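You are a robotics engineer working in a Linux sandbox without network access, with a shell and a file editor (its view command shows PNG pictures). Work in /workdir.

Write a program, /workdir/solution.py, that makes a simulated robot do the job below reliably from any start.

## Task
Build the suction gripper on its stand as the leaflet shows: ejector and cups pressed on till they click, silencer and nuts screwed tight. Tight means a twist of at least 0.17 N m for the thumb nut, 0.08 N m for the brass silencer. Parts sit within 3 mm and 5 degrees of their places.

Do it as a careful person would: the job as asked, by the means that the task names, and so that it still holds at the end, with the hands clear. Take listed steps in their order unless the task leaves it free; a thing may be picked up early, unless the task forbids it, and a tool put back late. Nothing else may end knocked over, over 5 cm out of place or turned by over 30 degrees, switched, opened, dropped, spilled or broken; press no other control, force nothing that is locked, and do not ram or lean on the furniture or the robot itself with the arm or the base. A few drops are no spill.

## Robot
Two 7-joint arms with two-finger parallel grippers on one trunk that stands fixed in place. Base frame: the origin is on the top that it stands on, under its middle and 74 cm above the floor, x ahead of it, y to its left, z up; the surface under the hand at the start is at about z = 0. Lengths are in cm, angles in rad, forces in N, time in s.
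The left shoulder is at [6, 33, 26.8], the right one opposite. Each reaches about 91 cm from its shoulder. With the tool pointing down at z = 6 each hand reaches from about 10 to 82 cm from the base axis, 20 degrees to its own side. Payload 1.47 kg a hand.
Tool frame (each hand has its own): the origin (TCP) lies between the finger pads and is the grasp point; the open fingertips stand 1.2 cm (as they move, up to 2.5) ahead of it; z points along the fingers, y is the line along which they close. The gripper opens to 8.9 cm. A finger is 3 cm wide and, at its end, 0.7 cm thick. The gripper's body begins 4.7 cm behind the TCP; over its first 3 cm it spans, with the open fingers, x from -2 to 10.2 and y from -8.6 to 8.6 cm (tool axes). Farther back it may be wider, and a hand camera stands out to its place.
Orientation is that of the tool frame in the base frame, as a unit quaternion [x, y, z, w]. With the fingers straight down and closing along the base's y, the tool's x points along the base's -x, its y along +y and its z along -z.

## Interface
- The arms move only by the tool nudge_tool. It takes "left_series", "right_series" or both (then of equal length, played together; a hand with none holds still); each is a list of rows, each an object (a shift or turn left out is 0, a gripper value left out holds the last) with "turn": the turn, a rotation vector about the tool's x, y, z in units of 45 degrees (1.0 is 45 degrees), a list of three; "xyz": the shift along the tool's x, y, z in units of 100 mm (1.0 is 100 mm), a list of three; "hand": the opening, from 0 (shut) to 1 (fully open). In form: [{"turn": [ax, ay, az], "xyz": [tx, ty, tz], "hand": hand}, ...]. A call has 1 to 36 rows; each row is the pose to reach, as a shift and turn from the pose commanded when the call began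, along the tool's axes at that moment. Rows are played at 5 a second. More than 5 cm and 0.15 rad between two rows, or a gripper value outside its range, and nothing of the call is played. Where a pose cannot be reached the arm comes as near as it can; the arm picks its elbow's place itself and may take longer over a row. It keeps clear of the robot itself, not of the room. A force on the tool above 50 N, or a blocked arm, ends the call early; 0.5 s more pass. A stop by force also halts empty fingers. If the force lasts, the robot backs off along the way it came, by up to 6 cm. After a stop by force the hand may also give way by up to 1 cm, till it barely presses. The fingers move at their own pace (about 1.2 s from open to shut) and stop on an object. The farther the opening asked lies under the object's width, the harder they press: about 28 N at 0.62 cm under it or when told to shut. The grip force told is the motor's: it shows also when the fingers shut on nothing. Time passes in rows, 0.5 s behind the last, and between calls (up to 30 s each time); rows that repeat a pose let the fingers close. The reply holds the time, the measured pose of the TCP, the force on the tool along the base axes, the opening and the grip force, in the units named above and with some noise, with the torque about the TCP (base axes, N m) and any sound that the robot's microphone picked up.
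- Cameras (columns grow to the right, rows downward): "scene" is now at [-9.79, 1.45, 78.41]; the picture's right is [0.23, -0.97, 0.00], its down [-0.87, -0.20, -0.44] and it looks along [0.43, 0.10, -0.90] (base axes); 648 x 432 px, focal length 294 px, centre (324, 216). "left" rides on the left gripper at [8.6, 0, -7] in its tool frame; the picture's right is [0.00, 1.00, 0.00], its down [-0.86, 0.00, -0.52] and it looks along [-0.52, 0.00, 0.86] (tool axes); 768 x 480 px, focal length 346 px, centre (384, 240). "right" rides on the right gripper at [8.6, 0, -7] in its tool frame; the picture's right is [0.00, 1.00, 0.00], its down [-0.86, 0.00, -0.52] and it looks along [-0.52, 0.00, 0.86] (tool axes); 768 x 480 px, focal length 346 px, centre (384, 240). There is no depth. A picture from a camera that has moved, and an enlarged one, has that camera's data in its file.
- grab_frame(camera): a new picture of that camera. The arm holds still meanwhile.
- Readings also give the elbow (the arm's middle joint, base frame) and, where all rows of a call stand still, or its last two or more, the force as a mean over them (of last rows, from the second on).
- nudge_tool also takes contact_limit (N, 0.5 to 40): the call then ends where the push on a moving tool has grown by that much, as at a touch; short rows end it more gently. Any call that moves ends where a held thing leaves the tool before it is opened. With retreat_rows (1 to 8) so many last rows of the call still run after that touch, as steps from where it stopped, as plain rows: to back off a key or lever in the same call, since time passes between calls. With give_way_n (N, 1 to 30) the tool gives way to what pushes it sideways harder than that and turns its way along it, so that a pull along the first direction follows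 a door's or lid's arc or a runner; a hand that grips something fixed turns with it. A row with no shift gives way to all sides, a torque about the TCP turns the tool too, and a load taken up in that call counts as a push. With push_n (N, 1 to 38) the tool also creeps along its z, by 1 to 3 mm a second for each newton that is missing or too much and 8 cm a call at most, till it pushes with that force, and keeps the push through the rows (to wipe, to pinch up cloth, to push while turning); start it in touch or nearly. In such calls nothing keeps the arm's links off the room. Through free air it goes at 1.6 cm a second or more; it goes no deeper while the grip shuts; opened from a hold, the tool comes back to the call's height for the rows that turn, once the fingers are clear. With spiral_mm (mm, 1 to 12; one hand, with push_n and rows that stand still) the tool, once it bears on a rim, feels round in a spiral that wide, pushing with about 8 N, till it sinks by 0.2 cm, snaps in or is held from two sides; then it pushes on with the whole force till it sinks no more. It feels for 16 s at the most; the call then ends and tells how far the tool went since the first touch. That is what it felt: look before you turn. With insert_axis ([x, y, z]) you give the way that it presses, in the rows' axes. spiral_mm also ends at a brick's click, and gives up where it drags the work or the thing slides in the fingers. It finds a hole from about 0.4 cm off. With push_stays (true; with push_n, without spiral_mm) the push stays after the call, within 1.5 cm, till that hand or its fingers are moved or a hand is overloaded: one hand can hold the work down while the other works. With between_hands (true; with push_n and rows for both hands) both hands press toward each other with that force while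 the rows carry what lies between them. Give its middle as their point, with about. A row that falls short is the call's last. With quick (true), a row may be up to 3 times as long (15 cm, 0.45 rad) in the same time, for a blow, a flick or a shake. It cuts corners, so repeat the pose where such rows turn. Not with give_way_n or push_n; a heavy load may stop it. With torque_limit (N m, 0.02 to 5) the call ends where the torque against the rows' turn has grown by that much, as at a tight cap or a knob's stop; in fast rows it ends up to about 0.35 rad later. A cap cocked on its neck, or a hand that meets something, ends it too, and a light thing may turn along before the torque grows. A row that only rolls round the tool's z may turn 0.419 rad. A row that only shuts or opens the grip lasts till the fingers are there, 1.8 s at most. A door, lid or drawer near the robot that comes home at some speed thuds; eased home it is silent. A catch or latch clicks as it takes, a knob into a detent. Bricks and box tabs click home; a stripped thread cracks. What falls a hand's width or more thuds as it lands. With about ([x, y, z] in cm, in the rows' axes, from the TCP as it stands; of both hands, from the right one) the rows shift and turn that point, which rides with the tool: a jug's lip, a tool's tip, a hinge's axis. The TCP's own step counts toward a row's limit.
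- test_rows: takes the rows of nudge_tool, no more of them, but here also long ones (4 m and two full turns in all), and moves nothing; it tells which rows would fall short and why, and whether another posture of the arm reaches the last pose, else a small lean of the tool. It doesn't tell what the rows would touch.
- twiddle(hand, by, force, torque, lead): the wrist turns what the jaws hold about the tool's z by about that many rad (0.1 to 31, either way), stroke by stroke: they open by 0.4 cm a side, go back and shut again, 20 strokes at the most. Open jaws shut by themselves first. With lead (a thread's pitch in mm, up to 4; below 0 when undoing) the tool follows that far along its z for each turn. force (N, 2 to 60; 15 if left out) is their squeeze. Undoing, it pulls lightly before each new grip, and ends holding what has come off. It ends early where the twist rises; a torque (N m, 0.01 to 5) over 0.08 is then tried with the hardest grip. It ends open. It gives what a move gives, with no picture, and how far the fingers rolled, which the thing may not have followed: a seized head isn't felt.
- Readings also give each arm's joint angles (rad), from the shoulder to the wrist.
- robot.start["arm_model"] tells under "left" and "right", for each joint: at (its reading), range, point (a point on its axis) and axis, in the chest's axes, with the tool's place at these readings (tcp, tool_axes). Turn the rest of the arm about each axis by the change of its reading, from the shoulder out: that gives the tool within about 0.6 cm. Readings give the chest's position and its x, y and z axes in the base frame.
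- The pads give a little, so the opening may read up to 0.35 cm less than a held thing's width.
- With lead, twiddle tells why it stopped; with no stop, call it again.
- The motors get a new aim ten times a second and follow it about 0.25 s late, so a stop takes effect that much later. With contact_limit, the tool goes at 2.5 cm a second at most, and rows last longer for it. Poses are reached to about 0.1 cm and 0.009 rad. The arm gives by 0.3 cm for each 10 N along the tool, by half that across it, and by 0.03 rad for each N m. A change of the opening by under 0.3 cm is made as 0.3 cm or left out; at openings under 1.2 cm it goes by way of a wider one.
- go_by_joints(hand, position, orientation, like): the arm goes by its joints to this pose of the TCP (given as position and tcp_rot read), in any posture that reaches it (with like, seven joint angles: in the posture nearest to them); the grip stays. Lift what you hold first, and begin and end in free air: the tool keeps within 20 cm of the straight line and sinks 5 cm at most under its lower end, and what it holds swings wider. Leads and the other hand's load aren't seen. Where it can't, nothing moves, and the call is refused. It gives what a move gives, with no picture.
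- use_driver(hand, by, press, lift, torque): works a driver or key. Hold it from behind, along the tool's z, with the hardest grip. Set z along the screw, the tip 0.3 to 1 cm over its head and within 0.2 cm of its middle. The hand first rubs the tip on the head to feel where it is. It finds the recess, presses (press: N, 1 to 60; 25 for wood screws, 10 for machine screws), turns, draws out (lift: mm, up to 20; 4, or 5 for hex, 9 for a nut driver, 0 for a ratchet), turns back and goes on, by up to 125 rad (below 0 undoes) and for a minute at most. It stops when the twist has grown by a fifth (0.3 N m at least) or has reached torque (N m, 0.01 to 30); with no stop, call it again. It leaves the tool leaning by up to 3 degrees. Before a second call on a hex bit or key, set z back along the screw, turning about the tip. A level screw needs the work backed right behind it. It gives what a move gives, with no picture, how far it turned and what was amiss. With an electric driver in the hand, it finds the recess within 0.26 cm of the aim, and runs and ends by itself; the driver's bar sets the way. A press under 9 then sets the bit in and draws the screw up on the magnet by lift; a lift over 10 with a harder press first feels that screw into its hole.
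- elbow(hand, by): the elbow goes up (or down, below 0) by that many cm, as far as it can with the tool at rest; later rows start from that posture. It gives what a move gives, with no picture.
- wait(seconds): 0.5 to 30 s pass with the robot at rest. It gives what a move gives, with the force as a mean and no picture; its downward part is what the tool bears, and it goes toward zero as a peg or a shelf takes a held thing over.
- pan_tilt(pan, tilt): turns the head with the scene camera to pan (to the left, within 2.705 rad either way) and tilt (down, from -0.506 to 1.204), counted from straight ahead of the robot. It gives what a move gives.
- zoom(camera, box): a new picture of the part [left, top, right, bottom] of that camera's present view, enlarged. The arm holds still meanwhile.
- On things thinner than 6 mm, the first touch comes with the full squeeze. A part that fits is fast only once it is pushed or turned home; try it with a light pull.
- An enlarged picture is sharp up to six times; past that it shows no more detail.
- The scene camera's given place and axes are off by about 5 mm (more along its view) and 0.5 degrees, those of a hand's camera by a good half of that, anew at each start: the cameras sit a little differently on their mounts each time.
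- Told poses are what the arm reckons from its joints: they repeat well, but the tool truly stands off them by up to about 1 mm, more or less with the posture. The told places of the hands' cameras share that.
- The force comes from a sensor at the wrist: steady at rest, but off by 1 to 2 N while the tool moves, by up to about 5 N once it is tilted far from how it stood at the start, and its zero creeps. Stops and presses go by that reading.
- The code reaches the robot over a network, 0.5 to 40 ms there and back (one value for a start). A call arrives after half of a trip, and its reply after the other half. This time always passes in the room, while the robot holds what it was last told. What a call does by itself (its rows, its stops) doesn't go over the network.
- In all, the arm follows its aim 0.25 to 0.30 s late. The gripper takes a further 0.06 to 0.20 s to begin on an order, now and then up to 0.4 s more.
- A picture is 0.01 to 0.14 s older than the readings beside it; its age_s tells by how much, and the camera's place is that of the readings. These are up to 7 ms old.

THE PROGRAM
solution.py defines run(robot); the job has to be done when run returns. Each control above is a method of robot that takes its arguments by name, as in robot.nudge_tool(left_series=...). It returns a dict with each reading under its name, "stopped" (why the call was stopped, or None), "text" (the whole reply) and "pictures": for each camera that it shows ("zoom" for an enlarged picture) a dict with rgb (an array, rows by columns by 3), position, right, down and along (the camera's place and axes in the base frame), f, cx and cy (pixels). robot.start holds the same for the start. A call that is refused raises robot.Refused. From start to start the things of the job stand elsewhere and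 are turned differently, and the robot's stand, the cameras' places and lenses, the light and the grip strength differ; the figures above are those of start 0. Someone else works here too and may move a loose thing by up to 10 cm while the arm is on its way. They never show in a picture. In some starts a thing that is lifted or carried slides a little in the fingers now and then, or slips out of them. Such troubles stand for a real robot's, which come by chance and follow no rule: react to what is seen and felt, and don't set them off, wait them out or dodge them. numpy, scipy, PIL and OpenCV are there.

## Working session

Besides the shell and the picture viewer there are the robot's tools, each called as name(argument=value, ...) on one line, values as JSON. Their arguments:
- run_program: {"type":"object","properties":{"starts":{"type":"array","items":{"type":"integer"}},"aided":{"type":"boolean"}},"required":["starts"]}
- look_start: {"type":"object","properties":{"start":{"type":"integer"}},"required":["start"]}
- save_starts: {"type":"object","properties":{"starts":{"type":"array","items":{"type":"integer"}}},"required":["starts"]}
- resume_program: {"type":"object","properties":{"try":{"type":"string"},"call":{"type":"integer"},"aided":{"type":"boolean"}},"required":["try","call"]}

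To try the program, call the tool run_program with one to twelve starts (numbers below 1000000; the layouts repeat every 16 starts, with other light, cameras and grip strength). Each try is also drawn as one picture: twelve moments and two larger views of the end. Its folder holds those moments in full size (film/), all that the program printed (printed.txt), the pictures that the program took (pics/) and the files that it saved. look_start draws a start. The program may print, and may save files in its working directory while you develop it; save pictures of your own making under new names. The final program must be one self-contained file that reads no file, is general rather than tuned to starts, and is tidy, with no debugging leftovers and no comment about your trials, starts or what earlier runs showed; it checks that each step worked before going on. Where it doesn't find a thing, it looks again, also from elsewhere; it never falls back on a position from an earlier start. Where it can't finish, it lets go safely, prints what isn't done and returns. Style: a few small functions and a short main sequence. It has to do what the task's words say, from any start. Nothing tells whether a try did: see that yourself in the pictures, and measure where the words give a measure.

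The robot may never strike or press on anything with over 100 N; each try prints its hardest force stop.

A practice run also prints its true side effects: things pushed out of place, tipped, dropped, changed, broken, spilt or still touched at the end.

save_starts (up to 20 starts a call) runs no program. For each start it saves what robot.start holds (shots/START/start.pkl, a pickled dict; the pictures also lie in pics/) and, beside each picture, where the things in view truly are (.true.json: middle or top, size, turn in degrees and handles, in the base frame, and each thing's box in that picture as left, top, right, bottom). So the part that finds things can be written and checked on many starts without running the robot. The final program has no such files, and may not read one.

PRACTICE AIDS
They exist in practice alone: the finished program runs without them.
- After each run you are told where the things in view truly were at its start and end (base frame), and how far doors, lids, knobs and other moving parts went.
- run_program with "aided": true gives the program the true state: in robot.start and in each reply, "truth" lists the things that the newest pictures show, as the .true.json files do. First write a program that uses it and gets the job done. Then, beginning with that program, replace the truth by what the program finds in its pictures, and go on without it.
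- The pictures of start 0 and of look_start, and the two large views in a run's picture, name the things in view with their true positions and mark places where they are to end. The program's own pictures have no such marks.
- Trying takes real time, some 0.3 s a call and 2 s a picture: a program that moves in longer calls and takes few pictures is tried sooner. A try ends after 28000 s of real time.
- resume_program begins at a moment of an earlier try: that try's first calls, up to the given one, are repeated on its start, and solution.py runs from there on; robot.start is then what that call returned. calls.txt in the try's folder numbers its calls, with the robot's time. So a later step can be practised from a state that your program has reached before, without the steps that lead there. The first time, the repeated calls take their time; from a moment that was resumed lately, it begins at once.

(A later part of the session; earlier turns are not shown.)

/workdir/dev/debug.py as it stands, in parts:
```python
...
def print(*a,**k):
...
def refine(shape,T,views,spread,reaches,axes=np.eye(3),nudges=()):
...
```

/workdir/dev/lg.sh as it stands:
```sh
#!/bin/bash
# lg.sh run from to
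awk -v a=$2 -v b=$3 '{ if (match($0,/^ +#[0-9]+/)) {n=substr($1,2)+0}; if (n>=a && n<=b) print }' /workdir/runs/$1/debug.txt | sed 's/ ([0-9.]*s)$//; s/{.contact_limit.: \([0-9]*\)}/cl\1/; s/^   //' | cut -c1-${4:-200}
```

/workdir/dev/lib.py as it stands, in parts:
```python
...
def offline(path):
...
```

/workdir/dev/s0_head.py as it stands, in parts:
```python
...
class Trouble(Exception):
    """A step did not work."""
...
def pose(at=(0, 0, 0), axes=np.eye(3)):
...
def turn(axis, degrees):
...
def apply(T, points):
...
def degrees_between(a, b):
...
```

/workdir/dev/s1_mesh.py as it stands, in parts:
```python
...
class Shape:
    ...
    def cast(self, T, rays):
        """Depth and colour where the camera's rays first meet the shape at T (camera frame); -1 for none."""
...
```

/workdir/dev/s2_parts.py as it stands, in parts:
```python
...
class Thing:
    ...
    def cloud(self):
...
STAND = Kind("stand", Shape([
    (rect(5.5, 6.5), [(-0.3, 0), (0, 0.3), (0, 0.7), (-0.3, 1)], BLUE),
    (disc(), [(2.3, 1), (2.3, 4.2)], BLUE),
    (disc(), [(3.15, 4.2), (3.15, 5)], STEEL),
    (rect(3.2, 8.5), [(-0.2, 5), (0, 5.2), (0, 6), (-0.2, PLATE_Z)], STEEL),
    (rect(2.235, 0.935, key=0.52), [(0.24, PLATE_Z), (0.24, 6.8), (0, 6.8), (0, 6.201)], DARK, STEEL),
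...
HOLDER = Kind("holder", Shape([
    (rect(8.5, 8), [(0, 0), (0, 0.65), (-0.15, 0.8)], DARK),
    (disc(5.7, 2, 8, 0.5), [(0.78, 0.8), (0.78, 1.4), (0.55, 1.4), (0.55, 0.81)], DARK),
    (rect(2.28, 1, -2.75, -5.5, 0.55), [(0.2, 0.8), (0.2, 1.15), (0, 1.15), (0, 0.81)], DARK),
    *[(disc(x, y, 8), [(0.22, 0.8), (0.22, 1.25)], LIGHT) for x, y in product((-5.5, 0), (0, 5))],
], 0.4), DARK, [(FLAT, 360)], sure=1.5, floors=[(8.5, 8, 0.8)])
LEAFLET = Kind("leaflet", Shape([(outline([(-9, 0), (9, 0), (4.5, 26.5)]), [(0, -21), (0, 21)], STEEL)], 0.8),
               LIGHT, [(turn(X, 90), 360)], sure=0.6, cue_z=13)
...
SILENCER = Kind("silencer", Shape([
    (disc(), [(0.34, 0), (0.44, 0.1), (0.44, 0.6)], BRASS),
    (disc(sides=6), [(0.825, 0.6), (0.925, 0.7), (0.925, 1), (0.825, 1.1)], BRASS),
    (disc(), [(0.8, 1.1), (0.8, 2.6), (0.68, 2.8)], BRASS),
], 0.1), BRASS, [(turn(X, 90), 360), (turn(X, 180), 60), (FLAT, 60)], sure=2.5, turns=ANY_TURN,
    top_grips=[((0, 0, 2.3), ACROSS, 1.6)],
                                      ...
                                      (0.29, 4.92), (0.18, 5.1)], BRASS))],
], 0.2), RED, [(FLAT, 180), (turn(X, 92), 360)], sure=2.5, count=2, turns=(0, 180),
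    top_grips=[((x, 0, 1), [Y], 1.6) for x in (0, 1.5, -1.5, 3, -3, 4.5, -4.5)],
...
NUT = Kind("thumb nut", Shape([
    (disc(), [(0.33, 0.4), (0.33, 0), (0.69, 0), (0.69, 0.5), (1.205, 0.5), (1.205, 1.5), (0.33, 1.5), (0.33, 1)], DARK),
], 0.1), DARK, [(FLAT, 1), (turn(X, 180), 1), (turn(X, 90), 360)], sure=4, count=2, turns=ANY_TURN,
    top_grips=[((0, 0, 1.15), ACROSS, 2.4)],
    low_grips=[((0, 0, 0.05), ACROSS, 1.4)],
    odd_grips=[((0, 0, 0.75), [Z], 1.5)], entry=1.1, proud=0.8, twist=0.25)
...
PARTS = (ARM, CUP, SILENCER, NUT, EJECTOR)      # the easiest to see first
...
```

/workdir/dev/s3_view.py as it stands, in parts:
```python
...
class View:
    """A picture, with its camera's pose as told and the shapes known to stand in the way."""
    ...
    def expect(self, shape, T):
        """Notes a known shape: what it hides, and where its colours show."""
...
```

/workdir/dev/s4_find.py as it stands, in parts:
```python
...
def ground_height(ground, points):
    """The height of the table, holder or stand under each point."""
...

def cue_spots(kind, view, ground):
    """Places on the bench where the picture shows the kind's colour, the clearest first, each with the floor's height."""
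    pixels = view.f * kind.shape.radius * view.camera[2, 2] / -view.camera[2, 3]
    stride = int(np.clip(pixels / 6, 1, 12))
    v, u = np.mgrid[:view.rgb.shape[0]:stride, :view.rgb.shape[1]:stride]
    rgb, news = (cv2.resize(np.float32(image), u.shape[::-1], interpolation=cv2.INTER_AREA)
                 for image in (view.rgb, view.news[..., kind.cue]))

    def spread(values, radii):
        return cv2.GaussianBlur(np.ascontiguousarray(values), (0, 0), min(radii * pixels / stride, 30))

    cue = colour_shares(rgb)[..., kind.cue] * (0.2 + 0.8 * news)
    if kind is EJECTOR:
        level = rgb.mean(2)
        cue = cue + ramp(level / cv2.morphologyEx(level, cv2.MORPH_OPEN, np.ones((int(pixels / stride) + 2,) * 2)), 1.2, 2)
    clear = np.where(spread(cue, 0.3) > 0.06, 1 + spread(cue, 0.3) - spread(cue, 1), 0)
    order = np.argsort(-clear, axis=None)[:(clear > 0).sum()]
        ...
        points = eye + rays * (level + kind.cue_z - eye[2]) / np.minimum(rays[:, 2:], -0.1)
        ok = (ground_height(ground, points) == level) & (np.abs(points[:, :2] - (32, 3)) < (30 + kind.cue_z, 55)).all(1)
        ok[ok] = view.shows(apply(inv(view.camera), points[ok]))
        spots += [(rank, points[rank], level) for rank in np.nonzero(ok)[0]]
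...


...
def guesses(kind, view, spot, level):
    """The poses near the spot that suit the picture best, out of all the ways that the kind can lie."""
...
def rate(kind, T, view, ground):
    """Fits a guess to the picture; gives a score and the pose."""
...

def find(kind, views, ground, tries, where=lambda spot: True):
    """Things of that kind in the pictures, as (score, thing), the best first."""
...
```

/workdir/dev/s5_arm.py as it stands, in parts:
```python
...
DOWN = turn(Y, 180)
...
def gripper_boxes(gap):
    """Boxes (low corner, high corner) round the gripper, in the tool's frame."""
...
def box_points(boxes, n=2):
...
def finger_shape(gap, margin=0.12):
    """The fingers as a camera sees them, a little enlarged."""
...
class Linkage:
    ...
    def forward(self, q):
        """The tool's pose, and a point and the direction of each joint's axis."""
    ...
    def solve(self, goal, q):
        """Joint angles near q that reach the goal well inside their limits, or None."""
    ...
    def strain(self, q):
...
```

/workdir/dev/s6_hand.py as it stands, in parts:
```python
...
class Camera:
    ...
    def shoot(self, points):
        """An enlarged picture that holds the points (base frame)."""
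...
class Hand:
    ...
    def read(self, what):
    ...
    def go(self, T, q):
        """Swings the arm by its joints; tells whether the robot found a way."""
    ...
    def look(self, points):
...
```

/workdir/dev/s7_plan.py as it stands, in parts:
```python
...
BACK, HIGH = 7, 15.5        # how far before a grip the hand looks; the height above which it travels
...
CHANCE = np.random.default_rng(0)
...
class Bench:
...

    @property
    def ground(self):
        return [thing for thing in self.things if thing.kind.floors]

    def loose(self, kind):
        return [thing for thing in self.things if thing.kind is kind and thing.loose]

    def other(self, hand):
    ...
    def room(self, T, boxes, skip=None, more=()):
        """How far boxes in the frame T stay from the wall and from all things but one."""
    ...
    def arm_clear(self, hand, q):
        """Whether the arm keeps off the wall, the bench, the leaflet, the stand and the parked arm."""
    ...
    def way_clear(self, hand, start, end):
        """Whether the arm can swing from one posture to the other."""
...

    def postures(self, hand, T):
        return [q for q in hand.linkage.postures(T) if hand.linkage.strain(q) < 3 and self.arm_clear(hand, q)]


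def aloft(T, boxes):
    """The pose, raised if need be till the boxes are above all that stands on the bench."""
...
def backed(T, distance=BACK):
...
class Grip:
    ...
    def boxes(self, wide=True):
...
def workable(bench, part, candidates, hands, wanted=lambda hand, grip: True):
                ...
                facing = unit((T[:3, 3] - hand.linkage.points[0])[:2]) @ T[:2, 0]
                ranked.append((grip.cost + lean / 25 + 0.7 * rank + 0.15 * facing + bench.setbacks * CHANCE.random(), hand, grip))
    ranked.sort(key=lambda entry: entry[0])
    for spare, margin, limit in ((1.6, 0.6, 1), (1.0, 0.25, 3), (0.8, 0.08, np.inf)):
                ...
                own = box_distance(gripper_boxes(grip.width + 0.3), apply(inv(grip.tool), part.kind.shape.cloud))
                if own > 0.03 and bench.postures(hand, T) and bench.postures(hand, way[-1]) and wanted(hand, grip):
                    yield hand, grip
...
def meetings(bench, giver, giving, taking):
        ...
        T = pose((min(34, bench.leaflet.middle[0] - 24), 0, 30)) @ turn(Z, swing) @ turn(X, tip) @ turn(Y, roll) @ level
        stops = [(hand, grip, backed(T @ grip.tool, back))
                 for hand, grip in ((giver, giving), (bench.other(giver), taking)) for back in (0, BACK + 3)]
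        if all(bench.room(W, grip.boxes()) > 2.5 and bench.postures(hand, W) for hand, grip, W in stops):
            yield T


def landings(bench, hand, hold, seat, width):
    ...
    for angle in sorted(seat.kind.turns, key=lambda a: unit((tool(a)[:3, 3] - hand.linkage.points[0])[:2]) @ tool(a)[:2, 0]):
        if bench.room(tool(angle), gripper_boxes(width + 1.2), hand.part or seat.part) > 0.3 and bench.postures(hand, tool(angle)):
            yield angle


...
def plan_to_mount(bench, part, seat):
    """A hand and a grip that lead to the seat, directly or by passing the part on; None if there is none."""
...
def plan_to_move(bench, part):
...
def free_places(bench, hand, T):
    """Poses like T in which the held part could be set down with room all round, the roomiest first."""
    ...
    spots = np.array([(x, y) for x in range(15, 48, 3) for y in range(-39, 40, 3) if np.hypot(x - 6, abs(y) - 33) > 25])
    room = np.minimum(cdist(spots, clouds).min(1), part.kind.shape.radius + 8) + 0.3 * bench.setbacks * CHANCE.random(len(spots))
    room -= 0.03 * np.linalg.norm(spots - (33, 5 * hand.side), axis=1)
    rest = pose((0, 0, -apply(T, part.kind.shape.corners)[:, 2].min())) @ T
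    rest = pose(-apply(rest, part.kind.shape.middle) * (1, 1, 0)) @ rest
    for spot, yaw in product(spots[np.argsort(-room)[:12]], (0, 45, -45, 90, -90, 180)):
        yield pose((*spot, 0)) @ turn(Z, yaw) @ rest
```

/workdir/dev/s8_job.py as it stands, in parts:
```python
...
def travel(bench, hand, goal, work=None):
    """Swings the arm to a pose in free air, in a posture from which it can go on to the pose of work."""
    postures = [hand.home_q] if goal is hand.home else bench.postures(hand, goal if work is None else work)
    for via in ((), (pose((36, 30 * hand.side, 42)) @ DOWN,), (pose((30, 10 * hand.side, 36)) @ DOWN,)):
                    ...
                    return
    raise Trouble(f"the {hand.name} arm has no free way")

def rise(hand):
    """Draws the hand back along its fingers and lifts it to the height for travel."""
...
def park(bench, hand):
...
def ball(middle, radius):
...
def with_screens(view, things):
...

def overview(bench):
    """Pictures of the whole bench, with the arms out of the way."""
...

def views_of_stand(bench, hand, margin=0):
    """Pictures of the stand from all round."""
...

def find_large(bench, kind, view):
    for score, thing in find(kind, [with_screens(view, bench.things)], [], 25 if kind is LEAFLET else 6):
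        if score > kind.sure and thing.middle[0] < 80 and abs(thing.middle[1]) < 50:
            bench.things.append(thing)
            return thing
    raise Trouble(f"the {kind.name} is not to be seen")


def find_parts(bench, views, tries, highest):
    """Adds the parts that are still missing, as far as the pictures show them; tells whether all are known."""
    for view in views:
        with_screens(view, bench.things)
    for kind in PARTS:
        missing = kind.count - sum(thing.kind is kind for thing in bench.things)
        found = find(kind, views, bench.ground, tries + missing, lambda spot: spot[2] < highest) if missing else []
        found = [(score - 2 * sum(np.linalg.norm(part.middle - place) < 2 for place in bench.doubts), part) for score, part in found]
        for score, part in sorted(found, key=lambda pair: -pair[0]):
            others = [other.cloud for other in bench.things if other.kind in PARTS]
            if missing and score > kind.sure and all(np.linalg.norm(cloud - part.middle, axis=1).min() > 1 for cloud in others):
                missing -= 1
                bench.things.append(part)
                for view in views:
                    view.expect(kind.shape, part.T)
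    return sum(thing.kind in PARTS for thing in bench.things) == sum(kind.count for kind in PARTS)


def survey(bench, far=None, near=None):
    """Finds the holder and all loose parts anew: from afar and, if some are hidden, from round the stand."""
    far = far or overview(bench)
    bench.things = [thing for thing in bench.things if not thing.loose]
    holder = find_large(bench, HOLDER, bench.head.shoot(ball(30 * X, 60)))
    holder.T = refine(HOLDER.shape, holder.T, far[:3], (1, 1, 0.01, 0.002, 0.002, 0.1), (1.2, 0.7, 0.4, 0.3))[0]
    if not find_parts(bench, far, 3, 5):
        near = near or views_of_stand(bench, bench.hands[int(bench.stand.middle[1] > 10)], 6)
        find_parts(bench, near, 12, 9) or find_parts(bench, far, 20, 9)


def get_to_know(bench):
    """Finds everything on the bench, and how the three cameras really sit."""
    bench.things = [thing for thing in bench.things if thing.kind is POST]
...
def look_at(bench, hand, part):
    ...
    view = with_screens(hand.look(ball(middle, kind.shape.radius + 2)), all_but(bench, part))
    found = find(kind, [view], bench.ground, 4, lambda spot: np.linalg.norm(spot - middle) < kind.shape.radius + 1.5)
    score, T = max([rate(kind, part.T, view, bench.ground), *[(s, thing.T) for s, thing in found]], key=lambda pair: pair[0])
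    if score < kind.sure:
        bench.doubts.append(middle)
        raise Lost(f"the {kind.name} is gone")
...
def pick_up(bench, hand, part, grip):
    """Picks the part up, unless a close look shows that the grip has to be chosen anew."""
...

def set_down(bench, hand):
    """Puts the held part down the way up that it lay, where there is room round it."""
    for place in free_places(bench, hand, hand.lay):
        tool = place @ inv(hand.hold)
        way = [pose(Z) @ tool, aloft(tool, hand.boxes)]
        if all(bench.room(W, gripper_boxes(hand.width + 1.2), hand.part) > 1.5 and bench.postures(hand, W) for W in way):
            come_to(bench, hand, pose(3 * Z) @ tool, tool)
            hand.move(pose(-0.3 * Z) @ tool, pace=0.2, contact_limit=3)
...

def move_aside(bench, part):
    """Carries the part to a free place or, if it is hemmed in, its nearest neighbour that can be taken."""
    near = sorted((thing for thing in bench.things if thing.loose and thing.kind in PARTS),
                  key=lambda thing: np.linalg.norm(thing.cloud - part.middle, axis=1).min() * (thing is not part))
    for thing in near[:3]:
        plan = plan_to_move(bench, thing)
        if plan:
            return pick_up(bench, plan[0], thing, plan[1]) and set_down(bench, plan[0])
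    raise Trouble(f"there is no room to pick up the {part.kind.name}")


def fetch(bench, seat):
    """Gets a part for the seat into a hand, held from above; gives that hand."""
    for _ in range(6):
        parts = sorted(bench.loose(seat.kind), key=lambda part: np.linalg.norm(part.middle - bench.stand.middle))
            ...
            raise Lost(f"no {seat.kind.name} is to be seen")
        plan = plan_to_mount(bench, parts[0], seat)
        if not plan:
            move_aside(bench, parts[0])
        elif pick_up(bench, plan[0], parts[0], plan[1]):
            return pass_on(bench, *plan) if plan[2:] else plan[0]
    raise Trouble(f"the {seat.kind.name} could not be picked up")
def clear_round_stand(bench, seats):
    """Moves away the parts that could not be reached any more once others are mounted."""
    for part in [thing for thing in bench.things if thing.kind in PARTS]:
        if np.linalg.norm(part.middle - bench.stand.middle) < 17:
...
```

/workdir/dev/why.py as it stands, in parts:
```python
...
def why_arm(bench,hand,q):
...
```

```bash
cd /workdir; dev/lg.sh 021_start34 95 125 | grep "^find" | cut -c1-170; python3 dev/mont.py runs/021_start34/log.pkl "[29,30,31,32,33,34]" 3 640
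```

```text
find: holder 5.3 [ 20.8 -12.7   0.7] t0
find: cup arm 5.5 [30.7 25.9  2.6] t1; 2.5 [31.2 42.1  2.6] t1; 2.2 [31.4 27.8  0.8] t92
find: suction cup 7.6 [ 11.8 -16.2   1.9] t0; 7.0 [43.8 15.5  1.1] t0; 6.7 [38.1  0.5  1.1] t0; 5.7 [20.6  8.7  1.1] t88; -0.2 [34.  12.3  2.1] t88
find: silencer 6.0 [17.2  8.2  0.8] t89; 1.6 [32.  45.8  1.4] t180
find: thumb nut 10.3 [17.4 22.3  0.7] t0; 6.7 [12.4 11.9  0.7] t0; 2.9 [58.4 30.5  1.2] t90
find: cup arm 2.7 [30.9 26.   2.6] t0
find: silencer 8.8 [17.3  8.3  0.8] t90
```

View /workdir/pics/m.png

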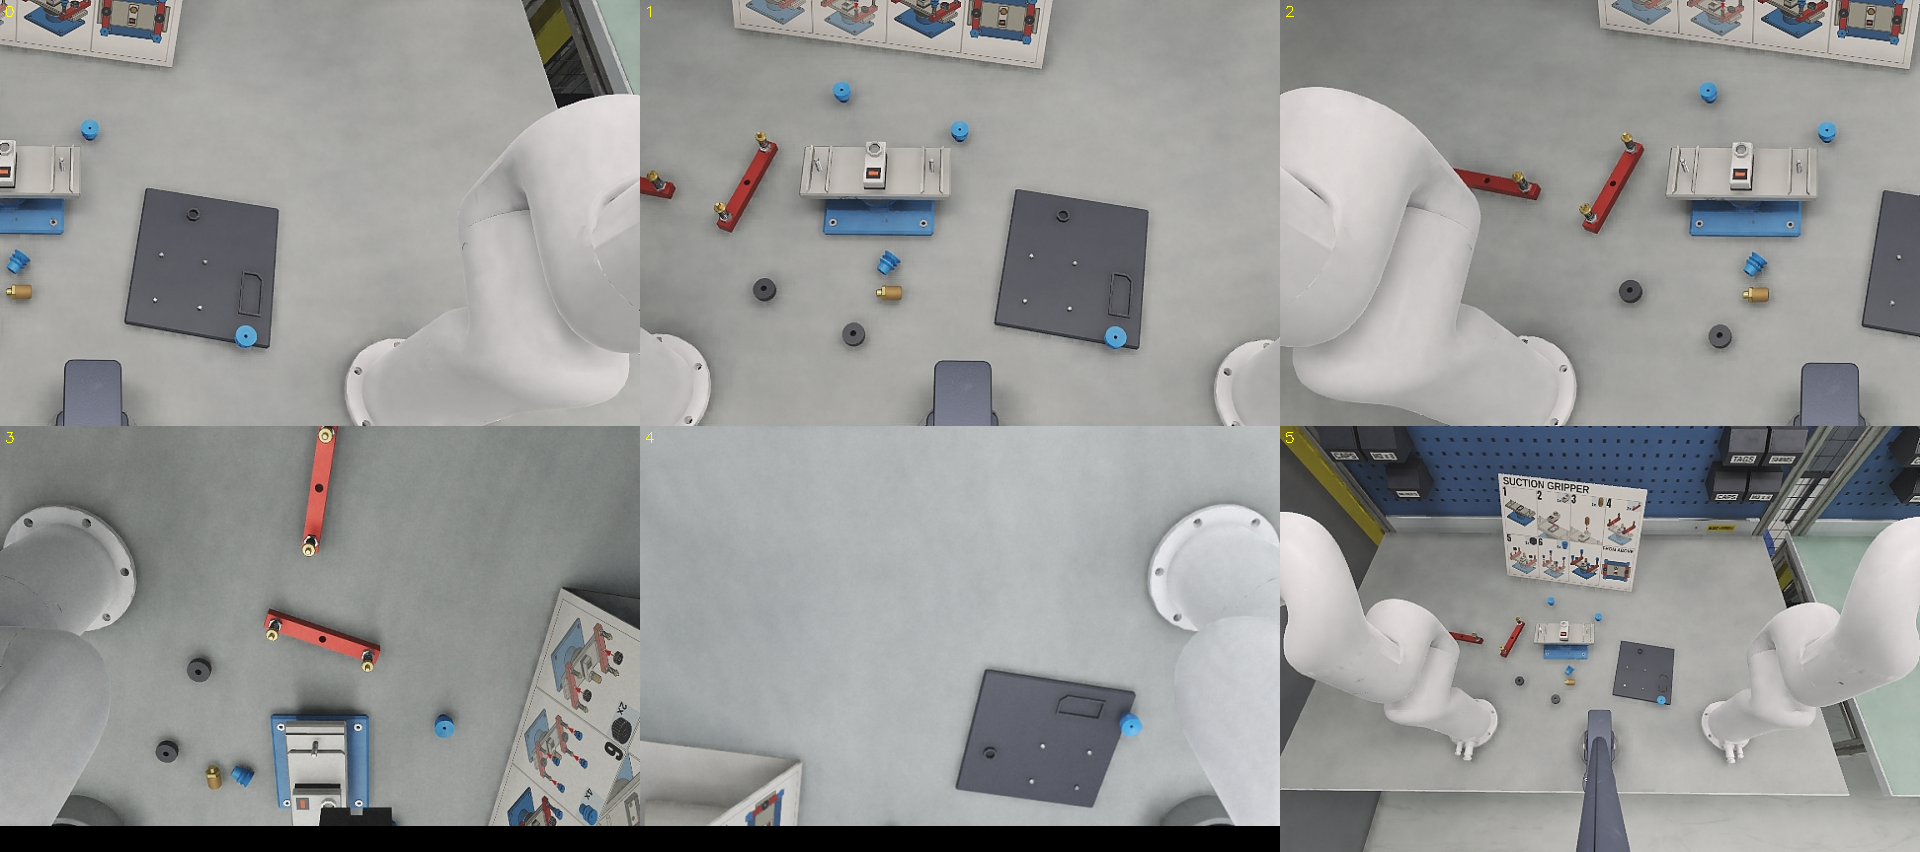

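```bash
cd /workdir/dev; cp -r /workdir/dev /workdir/dev_bak1; cat > t8.py <<'E'
from why import *
bench,seats=offline('/workdir/runs/021_start33/state_156.pkl')
hand=bench.hands[0]; R=hand.reading
part=sorted(bench.loose(NUT),key=lambda p:np.linalg.norm(p.middle-bench.stand.middle))[0]
def setpose(hand,T,q,gap):
    R.update({hand.name+'_position':T[:3,3],hand.name+'_tcp_rot':Rotation.from_matrix(T[:3,:3]).as_quat(),hand.name+'_joint angles':q,hand.name+'_finger_gap':gap})
def whyway(hand,a,b):
    other = bench.other(hand); fingers = apply(other.T, box_points(other.boxes, 4))
    for k,q in enumerate(np.linspace(a,b,14)[1:-1]):
        T=hand.linkage.forward(q)[0]
        r=bench.room(T, hand.boxes, hand.part)
        if r<1.2: return f'room{k}/{r:.1f}'
        if not bench.arm_clear(hand,q): return f'{k}{why_arm(bench,hand,q)}'
    return 'ok'
for yaw in range(0,360,60):
    T=pose((35,1.4,17.9))@turn(Z,yaw)@DOWN; qs=hand.linkage.postures(T)
    if not qs: continue
    setpose(hand,T,qs[0],3.43)
    h,grip=plan_to_mount(bench,part,seats[5]); W=part.T@grip.tool; G=aloft(backed(W),hand.boxes)
    ps=bench.postures(hand,W); g=hand.linkage.solve(G,ps[0])
    V=hand.linkage.postures(pose((36, 30 * hand.side, 42)) @ DOWN)[0]
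    print(yaw,h.name,part.middle,qs[0],len(ps),g,whyway(hand,qs[0],g),whyway(hand,qs[0],V),whyway(hand,V,g))
E
OMP_NUM_THREADS=1 python3 t8.py; ../dev/lg.sh 021_start33 158 170 | cut -c1-120
```

```text
#158 615s go_by l  p[35.96, 46.01, 60.01] F[-0.1, -0.6, -0.1] gap 3.43/0.1  
find: holder 6.4 [ 29.8 -31.6   0.7] t0
find: suction cup 7.4 [25.5 -2.6  1.1] t180; 7.3 [ 34.7 -36.7   1.9] t0; 6.9 [43.1  5.8  1.1] t0; 6.7 [22.2 -7.   1.1] t
find: thumb nut 10.2 [40.1 22.4  0.7] t0; 3.0 [63.2 19.9  1.2] t90; 1.9 [44.9  1.3  1.2] t90
#165 630s go_by l  p[40.17, 22.36, 17.95] F[0.0, -0.4, 0.1] gap 3.43/0.1  
#166 634s nudge l cl8 p[40.19, 22.38, 10.25] F[-0.1, -0.7, 0.3] gap 5.37/0.1  
find: thumb nut 9.4 [40.1 22.3  0.8] t0
look_at: True [40.14 22.32  0.  ] yaw -2.7 tilt 0.2 pic 40
#168 636s nudge l  p[40.14, 22.3, 8.22] F[-0.1, -0.4, 0.1] gap 3.96/0.1  
#169 639s nudge l cl5 p[40.18, 22.34, 3.28] F[0.1, -0.5, 0.1] gap 3.96/0.1  
#170 641s nudge l  p[40.18, 22.34, 3.28] F[0.0, -0.7, 0.4] gap 2.29/27.8  Traceback (most recent call last):
  File "/workdir/dev/t8.py", line 22, in <module>
    print(yaw,h.name,part.middle,qs[0],len(ps),g,whyway(hand,qs[0],g),whyway(hand,qs[0],V),whyway(hand,V,g))
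                                                 ~~~~~~^^^^^^^^^^^^^^
  File "/workdir/dev/t8.py", line 9, in whyway
    for k,q in enumerate(np.linspace(a,b,14)[1:-1]):
                         ~~~~~~~~~~~^^^^^^^^
    delta = np.subtract(stop, start, dtype=type(dt))
TypeError: unsupported operand type(s) for -: 'NoneType' and 'float'
```

```bash
cd /workdir/dev; python3 - <<'E'
def sub(f,a,b):
    s=open(f).read(); assert s.count(a)==1,(f,a,s.count(a)); open(f,'w').write(s.replace(a,b))
# --- postures with continuity
sub('s7_plan.py','''    def postures(self, hand, T):
        return [q for q in hand.linkage.postures(T) if hand.linkage.strain(q) < 3 and self.arm_clear(hand, q)]
''','''    def postures(self, hand, T, work=None):
        """Postures at T from which the arm can go straight on to the pose of work."""
        found = [q for q in hand.linkage.postures(T if work is None else work) if hand.linkage.strain(q) < 3]
        found = [hand.linkage.solve(T, q) for q in found if self.arm_clear(hand, q)]
        return [q for q in found if q is not None and self.arm_clear(hand, q)]

    def routes(self, hand, goal, work=None):
        """Free ways to the goal, as lists of poses with their postures: direct, over the top or by way of the middle."""
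        postures = [hand.home_q] if goal is hand.home else self.postures(hand, goal, work)
        middle = pose((32, 15 * hand.side, 40)) @ DOWN
        for lift, via in ((0, False), (10, False), (0, True), (10, True)):
            for q in postures[:4]:
                ends = [(hand.T, hand.q), (goal, q)]
                stops = [(pose(lift * Z) @ T, near) for T, near in ends if lift and T[2, 3] < 40]
                stops = [(T, hand.linkage.solve(T, near)) for T, near in stops]
                if via:
                    stops.insert(int(lift and hand.T[2, 3] < 40), (middle, hand.linkage.postures(middle)[0]))
                legs = [ends[0], *stops, ends[1]]
                if all(b[1] is not None and self.way_clear(hand, a[1], b[1]) for a, b in zip(legs, legs[1:])):
                    yield legs[1:]
''')
sub('s7_plan.py','if own > 0.03 and bench.postures(hand, T) and bench.postures(hand, way[-1]) and wanted(hand, grip):','if own > 0.03 and bench.postures(hand, way[-1], T) and wanted(hand, grip):')
sub('s7_plan.py','''        stops = [(hand, grip, backed(T @ grip.tool, back))
                 for hand, grip in ((giver, giving), (bench.other(giver), taking)) for back in (0, BACK + 3)]
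        if all(bench.room(W, grip.boxes()) > 2.5 and bench.postures(hand, W) for hand, grip, W in stops):
            yield T
''','''        stops = [(hand, grip, backed(T @ grip.tool, BACK + 3), T @ grip.tool)
                 for hand, grip in ((giver, giving), (bench.other(giver), taking))]
        if all(min(bench.room(W, grip.boxes()) for W in way) > 2.5 and bench.postures(hand, *way) for hand, grip, *way in stops):
            yield T
''')
sub('s7_plan.py','''        if bench.room(tool(angle), gripper_boxes(width + 1.2), hand.part or seat.part) > 0.3 and bench.postures(hand, tool(angle)):
            yield angle
''','''        T = tool(angle)
        if bench.room(T, gripper_boxes(width + 1.2), hand.part or seat.part) > 0.3 and bench.postures(hand, pose(9 * Z) @ T, T):
            yield angle
''')
s=open('s8_job.py').read()
a=s.index('    postures = [hand.home_q]'); b=s.index('    raise Trouble(f"the {hand.name} arm has no free way")')
open('s8_job.py','w').write(s[:a]+'''    for _ in range(2):
        for legs in bench.routes(hand, goal, work):
            if hand.go(*legs[0]):
                if all(hand.go(*leg) for leg in legs[1:]):
                    return
                break
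'''+s[b:])
sub('s8_job.py','''        way = [pose(Z) @ tool, aloft(tool, hand.boxes)]
        if all(bench.room(W, gripper_boxes(hand.width + 1.2), hand.part) > 1.5 and bench.postures(hand, W) for W in way):
''','''        room = bench.room(pose(Z) @ tool, gripper_boxes(hand.width + 1.2), hand.part)
        if room > 1.5 and any(bench.routes(hand, aloft(tool, hand.boxes), tool)):
''')
sub('s8_job.py','''    """Puts the held part down the way up that it lay, where there is room round it."""
''','''    """Puts the held part down the way up that it lay, where there is room round it."""
    park(bench, bench.other(hand))
    rise(hand)
''')
E
cat > t8b.py <<'E'
exec(open('t8.py').read().split('for yaw in')[0])
for yaw in range(0,360,60):
    T=pose((35,1.4,17.9))@turn(Z,yaw)@DOWN; qs=hand.linkage.postures(T)
    if not qs: continue
    setpose(hand,T,qs[0],3.43)
    h,grip=plan_to_mount(bench,part,seats[5]); W=part.T@grip.tool; G=aloft(backed(W),hand.boxes); t=time.time()
    print(yaw,h.name,hand.linkage.postures(W)[0],[len(r) for r in bench.routes(hand,G,W)],time.time()-t)
bench,seats=offline('/workdir/runs/021_start39/state_36.pkl')
hand=bench.hands[1]; R=hand.reading; part=bench.loose(SILENCER)[0]
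h,grip=plan_to_move(bench,part); T=aloft(backed(part.T@grip.tool),grip.boxes()); setpose(hand,T,bench.postures(hand,T,part.T@grip.tool)[0],2.8)
hand.part,hand.hold,hand.width,hand.lay=part,inv(grip.tool),2.8,part.T
for place in free_places(bench, hand, hand.lay):
    tool = place @ inv(hand.hold); G=aloft(tool, hand.boxes); ps=bench.postures(hand,G,tool)
    if ps: print(tool[:3,3],tool[:3,2],hand.q,ps[0],whyway(hand,hand.q,ps[0]),[len(r) for r in bench.routes(hand,G,tool)])
E
OMP_NUM_THREADS=1 timeout 500 python3 t8b.py | head -30
```

```text
0 left [ 0.42  0.06 -0.11  2.65  0.02  0.44 -2.87] [1, 3, 2, 4] 0.37922215461730957
60 left [ 0.42  0.06 -0.11  2.65  0.02  0.44 -2.87] [1, 3, 2, 4] 0.3765416145324707
120 left [ 0.42  0.06 -0.11  2.65  0.02  0.44 -2.87] [1, 3, 2, 4] 0.3507046699523926
180 left [ 0.42  0.06 -0.11  2.65  0.02  0.44 -2.87] [1, 3, 2, 4] 0.3304879665374756
240 left [ 0.42  0.06 -0.11  2.65  0.02  0.44 -2.87] [1, 3, 2, 4] 0.33022594451904297
300 left [ 0.42  0.06 -0.11  2.65  0.02  0.44 -2.87] [1, 3, 2, 4] 0.32857704162597656
[36.82 29.36  2.85] [-0.68  0.53 -0.5 ] [ 0.06 -0.06 -0.08  2.5   1.11  1.26 -2.4 ] [ 0.81  0.95  0.01  1.02  1.04  1.46 -1.96] ok [1, 1, 3, 3, 2, 2, 4, 4]
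[35.36 29.18  2.85] [ 0.53  0.68 -0.5 ] [ 0.06 -0.06 -0.08  2.5   1.11  1.26 -2.4 ] [ 1.21  0.46 -0.12  1.76 -2.27  0.18  2.42] ok [1, 3, 2, 4]
[33.82 32.36  2.85] [-0.68  0.53 -0.5 ] [ 0.06 -0.06 -0.08  2.5   1.11  1.26 -2.4 ] [ 0.87  0.96  0.02  1.    1.06  1.4  -1.93] ok [1, 3, 2, 4]
[32.36 32.18  2.85] [ 0.53  0.68 -0.5 ] [ 0.06 -0.06 -0.08  2.5   1.11  1.26 -2.4 ] [ 1.3   0.5  -0.16  1.72 -2.08  0.2   2.28] ok [1, 1, 3, 3, 2, 2, 4, 4]
[38.36 29.18  2.85] [ 0.53  0.68 -0.5 ] [ 0.06 -0.06 -0.08  2.5   1.11  1.26 -2.4 ] [ 1.16  0.51 -0.12  1.69 -2.34  0.13  2.46] ok [1, 3, 2, 4]
[36.82 32.36  2.85] [-0.68  0.53 -0.5 ] [ 0.06 -0.06 -0.08  2.5   1.11  1.26 -2.4 ] [ 0.83  1.09  0.03  0.78  1.02  1.47 -1.86] ok [1, 2]
[35.36 32.18  2.85] [ 0.53  0.68 -0.5 ] [ 0.06 -0.06 -0.08  2.5   1.11  1.26 -2.4 ] [ 1.25  0.55 -0.17  1.65 -2.12  0.15  2.3 ] ok [1, 3, 2, 4]
[38.36 32.18  2.85] [ 0.53  0.68 -0.5 ] [ 0.06 -0.06 -0.08  2.5   1.11  1.26 -2.4 ] [ 1.21  0.59 -0.18  1.58 -2.17  0.09  2.33] ok [1, 3, 2, 4]
[42.13 31.97  2.85] [-0.11  0.86 -0.5 ] [ 0.06 -0.06 -0.08  2.5   1.11  1.26 -2.4 ] [ 0.92  0.65  0.04  1.54  1.48  0.61 -1.92] ok [1, 1, 3, 3, 2, 2, 4, 4]
[41.36 32.18  2.85] [ 0.53  0.68 -0.5 ] [ 0.06 -0.06 -0.08  2.5   1.11  1.26 -2.4 ] [ 1.17  0.65 -0.19  1.48 -2.21  0.03  2.36] room6/-0.2 [3, 2, 4]
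[45.13 31.97  2.85] [-0.11  0.86 -0.5 ] [ 0.06 -0.06 -0.08  2.5   1.11  1.26 -2.4 ] [ 0.88  0.71  0.04  1.45  1.42  0.66 -1.87] ok [1, 1, 3, 3, 2, 2, 4, 4]
[44.36 32.18  2.85] [ 0.53  0.68 -0.5 ] [ 0.06 -0.06 -0.08  2.5   1.11  1.26 -2.4 ] [ 0.83  0.82  0.56  1.53  1.05 -0.54 -1.2 ] ok [1, 3, 3, 2, 2, 4, 4]
[32.36 35.18  2.85] [ 0.53  0.68 -0.5 ] [ 0.06 -0.06 -0.08  2.5   1.11  1.26 -2.4 ] [ 1.34  0.59 -0.19  1.61 -1.92  0.18  2.15] ok [1, 1, 3, 3, 2, 2, 4, 4]
[35.36 35.18  2.85] [ 0.53  0.68 -0.5 ] [ 0.06 -0.06 -0.08  2.5   1.11  1.26 -2.4 ] [ 1.29  0.63 -0.21  1.55 -1.94  0.12  2.16] ok [1, 3, 2, 4]
```

```bash
cd /workdir/dev; python3 - <<'E'
def sub(f,a,b):
    s=open(f).read(); assert s.count(a)==1,(f,a,s.count(a)); open(f,'w').write(s.replace(a,b))
sub('s4_find.py','''        ok = (ground_height(ground, points) == level) & (np.abs(points[:, :2] - (32, 3)) < (30 + kind.cue_z, 55)).all(1)
''','''        ok = (ground_height(ground, points) == level) & within(points, zone)
''')
sub('s4_find.py','def cue_spots(kind, view, ground):','''def within(points, zone):
    return ((points > zone[0]) & (points < zone[1])).all(1)


def cue_spots(kind, view, ground, zone):''')
sub('s4_find.py','''    """Places on the bench where the picture shows the kind's colour, the clearest first, each with the floor's height."""''',
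'''    """Places in the zone (low corner, high corner) that show the kind's colour, the clearest first, with the floor's height."""''')
s=open('s4_find.py').read(); a=s.index('def find(kind')
open('s4_find.py','w').write(s[:a]+'''def overlap(view, thing, other):
    """The share of the thing that the picture would show at the other's place and about its depth."""
    points = apply(inv(view.camera), thing.cloud)
    depth = other.kind.shape.cast(inv(view.camera) @ other.T, points / points[:, 2:])[0]
    return np.mean(np.abs(depth - points[:, 2]) < max(3, other.kind.shape.radius))


def find(kind, views, ground, zone, tries, known=()):
    """Things of that kind in the pictures, other than the known ones, as (score, thing), the best first."""
    found, spacing = [], min(kind.shape.radius, 10)
    for view in views:
        tried = []
        for spot, level in cue_spots(kind, view, ground, zone):
            if len(tried) < tries and all(np.linalg.norm(spot - other) > spacing for other in tried):
                tried.append(spot)
                found += [(*rate(kind, T, view, ground), view) for score, T in guesses(kind, view, spot, level) if score > 0.5 * kind.sure]
    best = []
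    for score, T, view in sorted(found, key=lambda entry: -entry[0]):
        thing = Thing(kind, T, kind not in (STAND, LEAFLET))
        if all(overlap(view, thing, other) < 0.35 for other in (*known, *(other for _, other in best))):
            best.append((score, thing))
    return best
''')
sub('s2_parts.py','(turn(X, 92), 360)], sure=2.5, count=2','(turn(X, 92), 360)], sure=2, count=2')
s=open('s8_job.py').read()
a=s.index('def find_large'); b=s.index('def get_to_know')
open('s8_job.py','w').write(s[:a]+'''def find_large(bench, kind, view):
    zone = np.array([(1, -50, 0), (62 + kind.cue_z, 55, 20)])
    for score, thing in find(kind, [with_screens(view, bench.things)], [], zone, 25 if kind is LEAFLET else 6):
        if score > kind.sure and thing.middle[0] < 80 and abs(thing.middle[1]) < 50:
            bench.things.append(thing)
            return thing
    raise Trouble(f"the {kind.name} is not to be seen")


def find_parts(bench, views, zone, tries, doubt):
    """Adds the parts that are still missing, as far as the pictures show them; tells whether all are known."""
    for view in views:
        with_screens(view, bench.things)
    for kind in PARTS:
        missing = kind.count - sum(thing.kind is kind for thing in bench.parts)
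        found = find(kind, views, bench.ground, np.array(zone), tries + missing, bench.parts) if missing else []
        found = [(score, sum(np.linalg.norm(part.middle - place) < 2 for place in bench.doubts), part) for score, part in found]
        found = [(score - 2 * doubts, part) for score, doubts, part in found if score - doubt * doubts > kind.sure]
        for _, part in sorted(found, key=lambda pair: -pair[0])[:missing]:
            bench.things.append(part)
            for view in views:
                view.expect(kind.shape, part.T)
    return len(bench.parts) == sum(kind.count for kind in PARTS)


def survey(bench, far=None, near=None):
    """Finds the holder and all loose parts anew: from afar, if need be from round the stand, and last in the outskirts."""
    far = far or overview(bench)
    bench.things = [thing for thing in bench.things if not thing.loose]
    holder = find_large(bench, HOLDER, bench.head.shoot(ball(30 * X, 60)))
    holder.T = refine(HOLDER.shape, holder.T, far[:3], (1, 1, 0.01, 0.002, 0.002, 0.1), (1.2, 0.7, 0.4, 0.3))[0]
    if find_parts(bench, far, [(1, -52, 0), (63, 58, 5)], 3, 2):
        return
    near = near or views_of_stand(bench, bench.hands[int(bench.stand.middle[1] > 10)], 6)
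    if not find_parts(bench, near, [(1, -52, 0), (63, 58, 9)], 12, 2):
        find_parts(bench, overview(bench, -8, 72, 62), [(-8, -62, 0), (72, 62, 9)], 20, 0)


'''+s[b:])
s=open('s8_job.py').read()
a=s.index('def overview'); b=s.index('def views_of_stand')
open('s8_job.py','w').write(s[:a]+'''def overview(bench, front=3, back=60, side=54):
    """Pictures of the whole bench, with the arms out of the way."""
    for hand in bench.hands:
        park(bench, hand)
    views = [bench.head.shoot([(x, y + shift, 0) for x in (front, back) for y in (-22, 22)]) for shift in (30 - side, 0, side - 30)]
    return views + [hand.look([(x, hand.side * y, 0) for x in (front, back) for y in (0, side)]) for hand in bench.hands]


'''+s[b:])
sub('s7_plan.py','''    def loose(self, kind):
        return [thing for thing in self.things if thing.kind is kind and thing.loose]
''','''    @property
    def parts(self):
        return [thing for thing in self.things if thing.kind in PARTS]

    def loose(self, kind):
        return [thing for thing in self.things if thing.kind is kind and thing.loose]
''')
sub('s8_job.py','''    found = find(kind, [view], bench.ground, 4, lambda spot: np.linalg.norm(spot - middle) < kind.shape.radius + 1.5)
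''','''    found = find(kind, [view], bench.ground, middle + np.outer((-1, 1), np.full(3, kind.shape.radius + 1.5)), 4)
''')
sub('s8_job.py','''    if score < kind.sure:
        bench.doubts''','''    if score < kind.sure and refine(kind.shape, T, [view], np.full(6, 0.001), [0.12])[1] < 0.35:
        bench.doubts''')
s=open('s8_job.py').read()
a=s.index('def move_aside'); b=s.index('def fetch')
open('s8_job.py','w').write(s[:a]+'''def move_aside(bench, part):
    """Carries the part to a free place or, if it is hemmed in, its nearest neighbour that can be taken."""
    def distance(thing):
        return cdist(thing.cloud[::5], part.cloud[::5]).min()

    for thing in sorted((thing for thing in bench.parts if thing.loose and distance(thing) < 5), key=distance):
        plan = plan_to_move(bench, thing)
        if plan:
            return pick_up(bench, plan[0], thing, plan[1]) and set_down(bench, plan[0])
    bench.doubts.append(part.middle)
    raise Trouble(f"there is no room to pick up the {part.kind.name}")


'''+s[b:])
sub('s8_job.py','''        plan = plan_to_mount(bench, parts[0], seat)
        if not plan:
            move_aside(bench, parts[0])
        elif pick_up(bench, plan[0], parts[0], plan[1]):
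''','''        part = parts[bench.setbacks // 2 % len(parts)]
        plan = plan_to_mount(bench, part, seat)
        if not plan:
            move_aside(bench, part)
        elif pick_up(bench, plan[0], part, plan[1]):
''')
sub('s8_job.py','for part in [thing for thing in bench.things if thing.kind in PARTS]:','for part in bench.parts:')
sub('s9_mount.py','''            set_down(bench, hand)


def keep''','''            set_down(bench, hand)
        elif hand.gap < 0.3:
            hand.grip(3)


def keep''')
sub('s7_plan.py','''                ranked.append((grip.cost + lean / 25 + 0.7 * rank + 0.15 * facing + bench.setbacks * CHANCE.random(), hand, grip))
''','''                cost = grip.cost + lean / 25 + max(T[2, 0] * -1.5, 0) + 0.7 * rank + 0.15 * facing
                ranked.append((cost + bench.setbacks * CHANCE.random(), hand, grip))
''')
sub('s7_plan.py','''    room = np.minimum(cdist(spots, clouds).min(1), part.kind.shape.radius + 8) + 0.3 * bench.setbacks * CHANCE.random(len(spots))
    room -= 0.03 * np.linalg.norm(spots - (33, 5 * hand.side), axis=1)
''','''    room = np.minimum(cdist(spots, clouds).min(1), part.kind.shape.radius + 7) + 0.3 * bench.setbacks * CHANCE.random(len(spots))
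    room -= 0.04 * cdist(spots, [(33, 0), part.middle[:2]]).sum(1)
''')
sub('s7_plan.py','spots[np.argsort(-room)[:12]]','spots[np.argsort(-room)[:30]]')
E
sed -n '/^def workable/,/ranked.sort/p' s7_plan.py
cat > t9.py <<'E'
# offline survey on logged pictures
from lib import *
import lib
src=open('debug.py').read(); 
_f=lib.find
def f(kind,*a):
    r=_f(kind,*a); print('   ',kind.name,'; '.join(f"{s:.1f} {t.middle.round(1)} t{degrees_between(t.T[:3,2],Z):.0f}" for s,t in r[:kind.count+2])); return r
lib.find=f
for d in sys.argv[1:]:
    L=pickle.load(open(f'/workdir/runs/{d}/log.pkl','rb')); bench,seats=offline(f'/workdir/runs/{d}/state_36.pkl')
    C={c.name:c for c in (bench.head,*[h.camera for h in bench.hands])}
    V=[View(p,C[p['hand']].white,C[p['hand']].mount) for p in L[:14]]
    for v,p in zip(V,L):
        if p['hand']!='scene': h=bench.hands[p['hand']=='right']; v.expect(finger_shape(8.88),v.told@inv(h.lens))
    old=bench.parts; bench.things=[t for t in bench.things if t.kind not in PARTS]; t=time.time(); print(d)
    ok=find_parts(bench,V[1:6],[(1, -52, 0), (63, 58, 5)], 3, 2)
    ok2=ok or find_parts(bench,V[6:14],[(1, -52, 0), (63, 58, 9)], 12, 2)
    print(' ',ok,ok2,'%.0fs'%(time.time()-t),max(min(np.linalg.norm(p.middle-o.middle) for p in bench.parts) for o in old),flush=True)
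E
(OMP_NUM_THREADS=1 timeout 550 python3 t9.py 021_start33 021_start34 021_start40 > /tmp/a.txt 2>&1 &) ; OMP_NUM_THREADS=1 timeout 550 python3 t9.py 021_start35 021_start39 021_start42 > /tmp/b.txt 2>&1; sleep 20; cat /tmp/a.txt /tmp/b.txt
```

```text
def workable(bench, part, candidates, hands, wanted=lambda hand, grip: True):
    """The hands and grips by which the part can be picked up: those with most room first, then the plainest."""
    ranked = []
    for grip in candidates:
        T = part.T @ grip.tool
        lean = degrees_between(T[:3, 2], -Z)
        if lean < 70 and abs(T[2, 1]) < 0.3:
            for rank, hand in enumerate(hands):
                facing = unit((T[:3, 3] - hand.linkage.points[0])[:2]) @ T[:2, 0]
                cost = grip.cost + lean / 25 + max(T[2, 0] * -1.5, 0) + 0.7 * rank + 0.15 * facing
                ranked.append((cost + bench.setbacks * CHANCE.random(), hand, grip))
    ranked.sort(key=lambda entry: entry[0])
021_start33
    cup arm 6.3 [24.1 13.3  2.6] t0; 5.1 [43.8 -5.8  2.6] t0; 0.0 [44.2  4.9  2.6] t0
    suction cup 7.4 [25.5 -2.6  1.1] t180; 7.3 [ 34.7 -36.7   1.9] t0; 6.8 [22.2 -6.9  1.1] t0; 6.7 [43.1  5.8  1.1] t0
    silencer 5.3 [ 29.9 -15.5   0.8] t90
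    thumb nut 10.2 [40.1 22.4  0.7] t0; 9.9 [45.6 15.   0.7] t0; 3.2 [63.  19.5  1.2] t90
    ejector 8.3 [ 47.1 -24.6   1.1] t90; 1.7 [35.8  2.5  1.4] t90; 1.0 [64.1 20.4  1.2] t168
  True True 31s 0.0
021_start34
    cup arm 5.5 [30.8 26.1  2.6] t1; 4.6 [31.  41.   2.6] t1; 0.8 [33.2 50.8  2.6] t1; 0.1 [34.  52.1  0.7] t92
    suction cup 7.3 [ 11.8 -16.2   1.9] t0; 7.2 [18.1  9.1  1.1] t0; 6.8 [43.8 15.5  1.1] t0; 6.7 [38.1  0.5  1.1] t0
    silencer 3.8 [24.6 12.3  1.8] t90
    thumb nut 10.1 [17.4 22.3  0.7] t0; 6.9 [12.4 11.9  0.7] t0; 2.2 [58.4 30.7  1.2] t90
    ejector 7.2 [ 31.1 -29.8   1.1] t89; 1.0 [52.2 -6.3  2.6] t89; 0.7 [30.4 15.6  2.1] t90
  True True 31s 0.0
021_start40
    cup arm 4.3 [34.8 28.9  2.6] t0; 4.1 [18.  21.2  2.6] t0
    suction cup 7.7 [ 35.1 -23.1   1.9] t0; 6.5 [31.6 17.1  1.1] t0; 6.1 [ 45.7 -10.6   1.1] t0; 5.8 [44.8 -2.6  1.1] t0
    silencer 4.3 [37.6 17.7  0.8] t90
    thumb nut 10.3 [33.8 41.5  0.7] t0; 7.8 [20.6 -1.6  0.7] t0; 2.5 [ 16.9 -12.6   1.2] t90; 2.3 [54.5 33.8  1.2] t90
    ejector 7.6 [ 16.5 -11.    1.1] t89; 1.2 [32.8 -1.7  2.4] t0; 0.7 [30.4  9.3  2.3] t0
  True True 28s 0.0
021_start35
    cup arm 5.5 [25.1 33.7  2.6] t0; 4.7 [14.  22.   2.5] t0; -0.1 [21.6 42.2  0.7] t92
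    suction cup 7.4 [ 42.  -15.5   1.9] t0; 6.6 [12.7 -8.5  1.1] t0; 6.6 [ 36.6 -22.6   1.1] t0; 6.5 [20.1  6.1  1.1] t0
    silencer 5.3 [42.1  4.   0.8] t90
    thumb nut 9.5 [49.2 13.4  0.7] t0; 9.4 [49.  23.9  0.7] t1; 1.6 [34.9 22.2  1.2] t90
    ejector 5.4 [35.4  0.   1.9] t91; 1.9 [ 34.4 -14.7   2. ] t168; 1.6 [35.1 21.   2.1] t91
  True True 29s 0.0
021_start39
    cup arm 5.2 [45.2  4.5  2.6] t1; 5.0 [34.3 19.1  2.6] t1; 0.0 [42.1 -5.8  1.7] t92
    suction cup 6.6 [21.4 -0.   1.1] t0; 6.6 [ 51.  -20.8   1.1] t0; 6.5 [ 30.5 -10.2   1.1] t0; 6.3 [48.5 -9.6  1.1] t0
    silencer 3.0 [39.3 -7.6  0.8] t90
    thumb nut 9.9 [50.5 14.8  0.7] t0; 9.7 [43.8 20.4  0.7] t0
    ejector 5.3 [ 27.2 -27.8   1.9] t88; 1.1 [35.7 -6.9  1.9] t90; 0.6 [38.3 -0.3  3.6] t90
  True True 30s 0.0
021_start42
    cup arm 5.1 [30.8 13.2  2.6] t0; 3.6 [14.9  9.8  2.6] t1; 0.0 [13.  16.4  0.7] t92
    suction cup 7.0 [ 12.3 -10.    1.1] t0; 6.6 [43.6  7.6  1.1] t0; 2.7 [25.5 -3.9  2.1] t0; 1.1 [34.2  5.7  2.1] t0
    silencer 5.4 [48.3 -3.5  0.8] t90
    thumb nut 10.1 [45.5 14.1  0.7] t0; 10.0 [43.8 21.4  0.7] t0; 3.1 [54.7 20.3  1.2] t90
    ejector 8.6 [ 52.  -27.4   1.1] t90; 0.7 [32.   7.3  1.8] t90; 0.3 [24.4  4.1  2.2] t168
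    suction cup 4.7 [34.5  5.8  2.1] t0; 0.7 [36.8  5.9  1. ] t70; 0.5 [33.8  5.2  7.2] t70; 0.3 [26.5 -2.2  2. ] t72; -0.2 [26.9 -3.8  2. ] t70
  False True 46s 0.0
```

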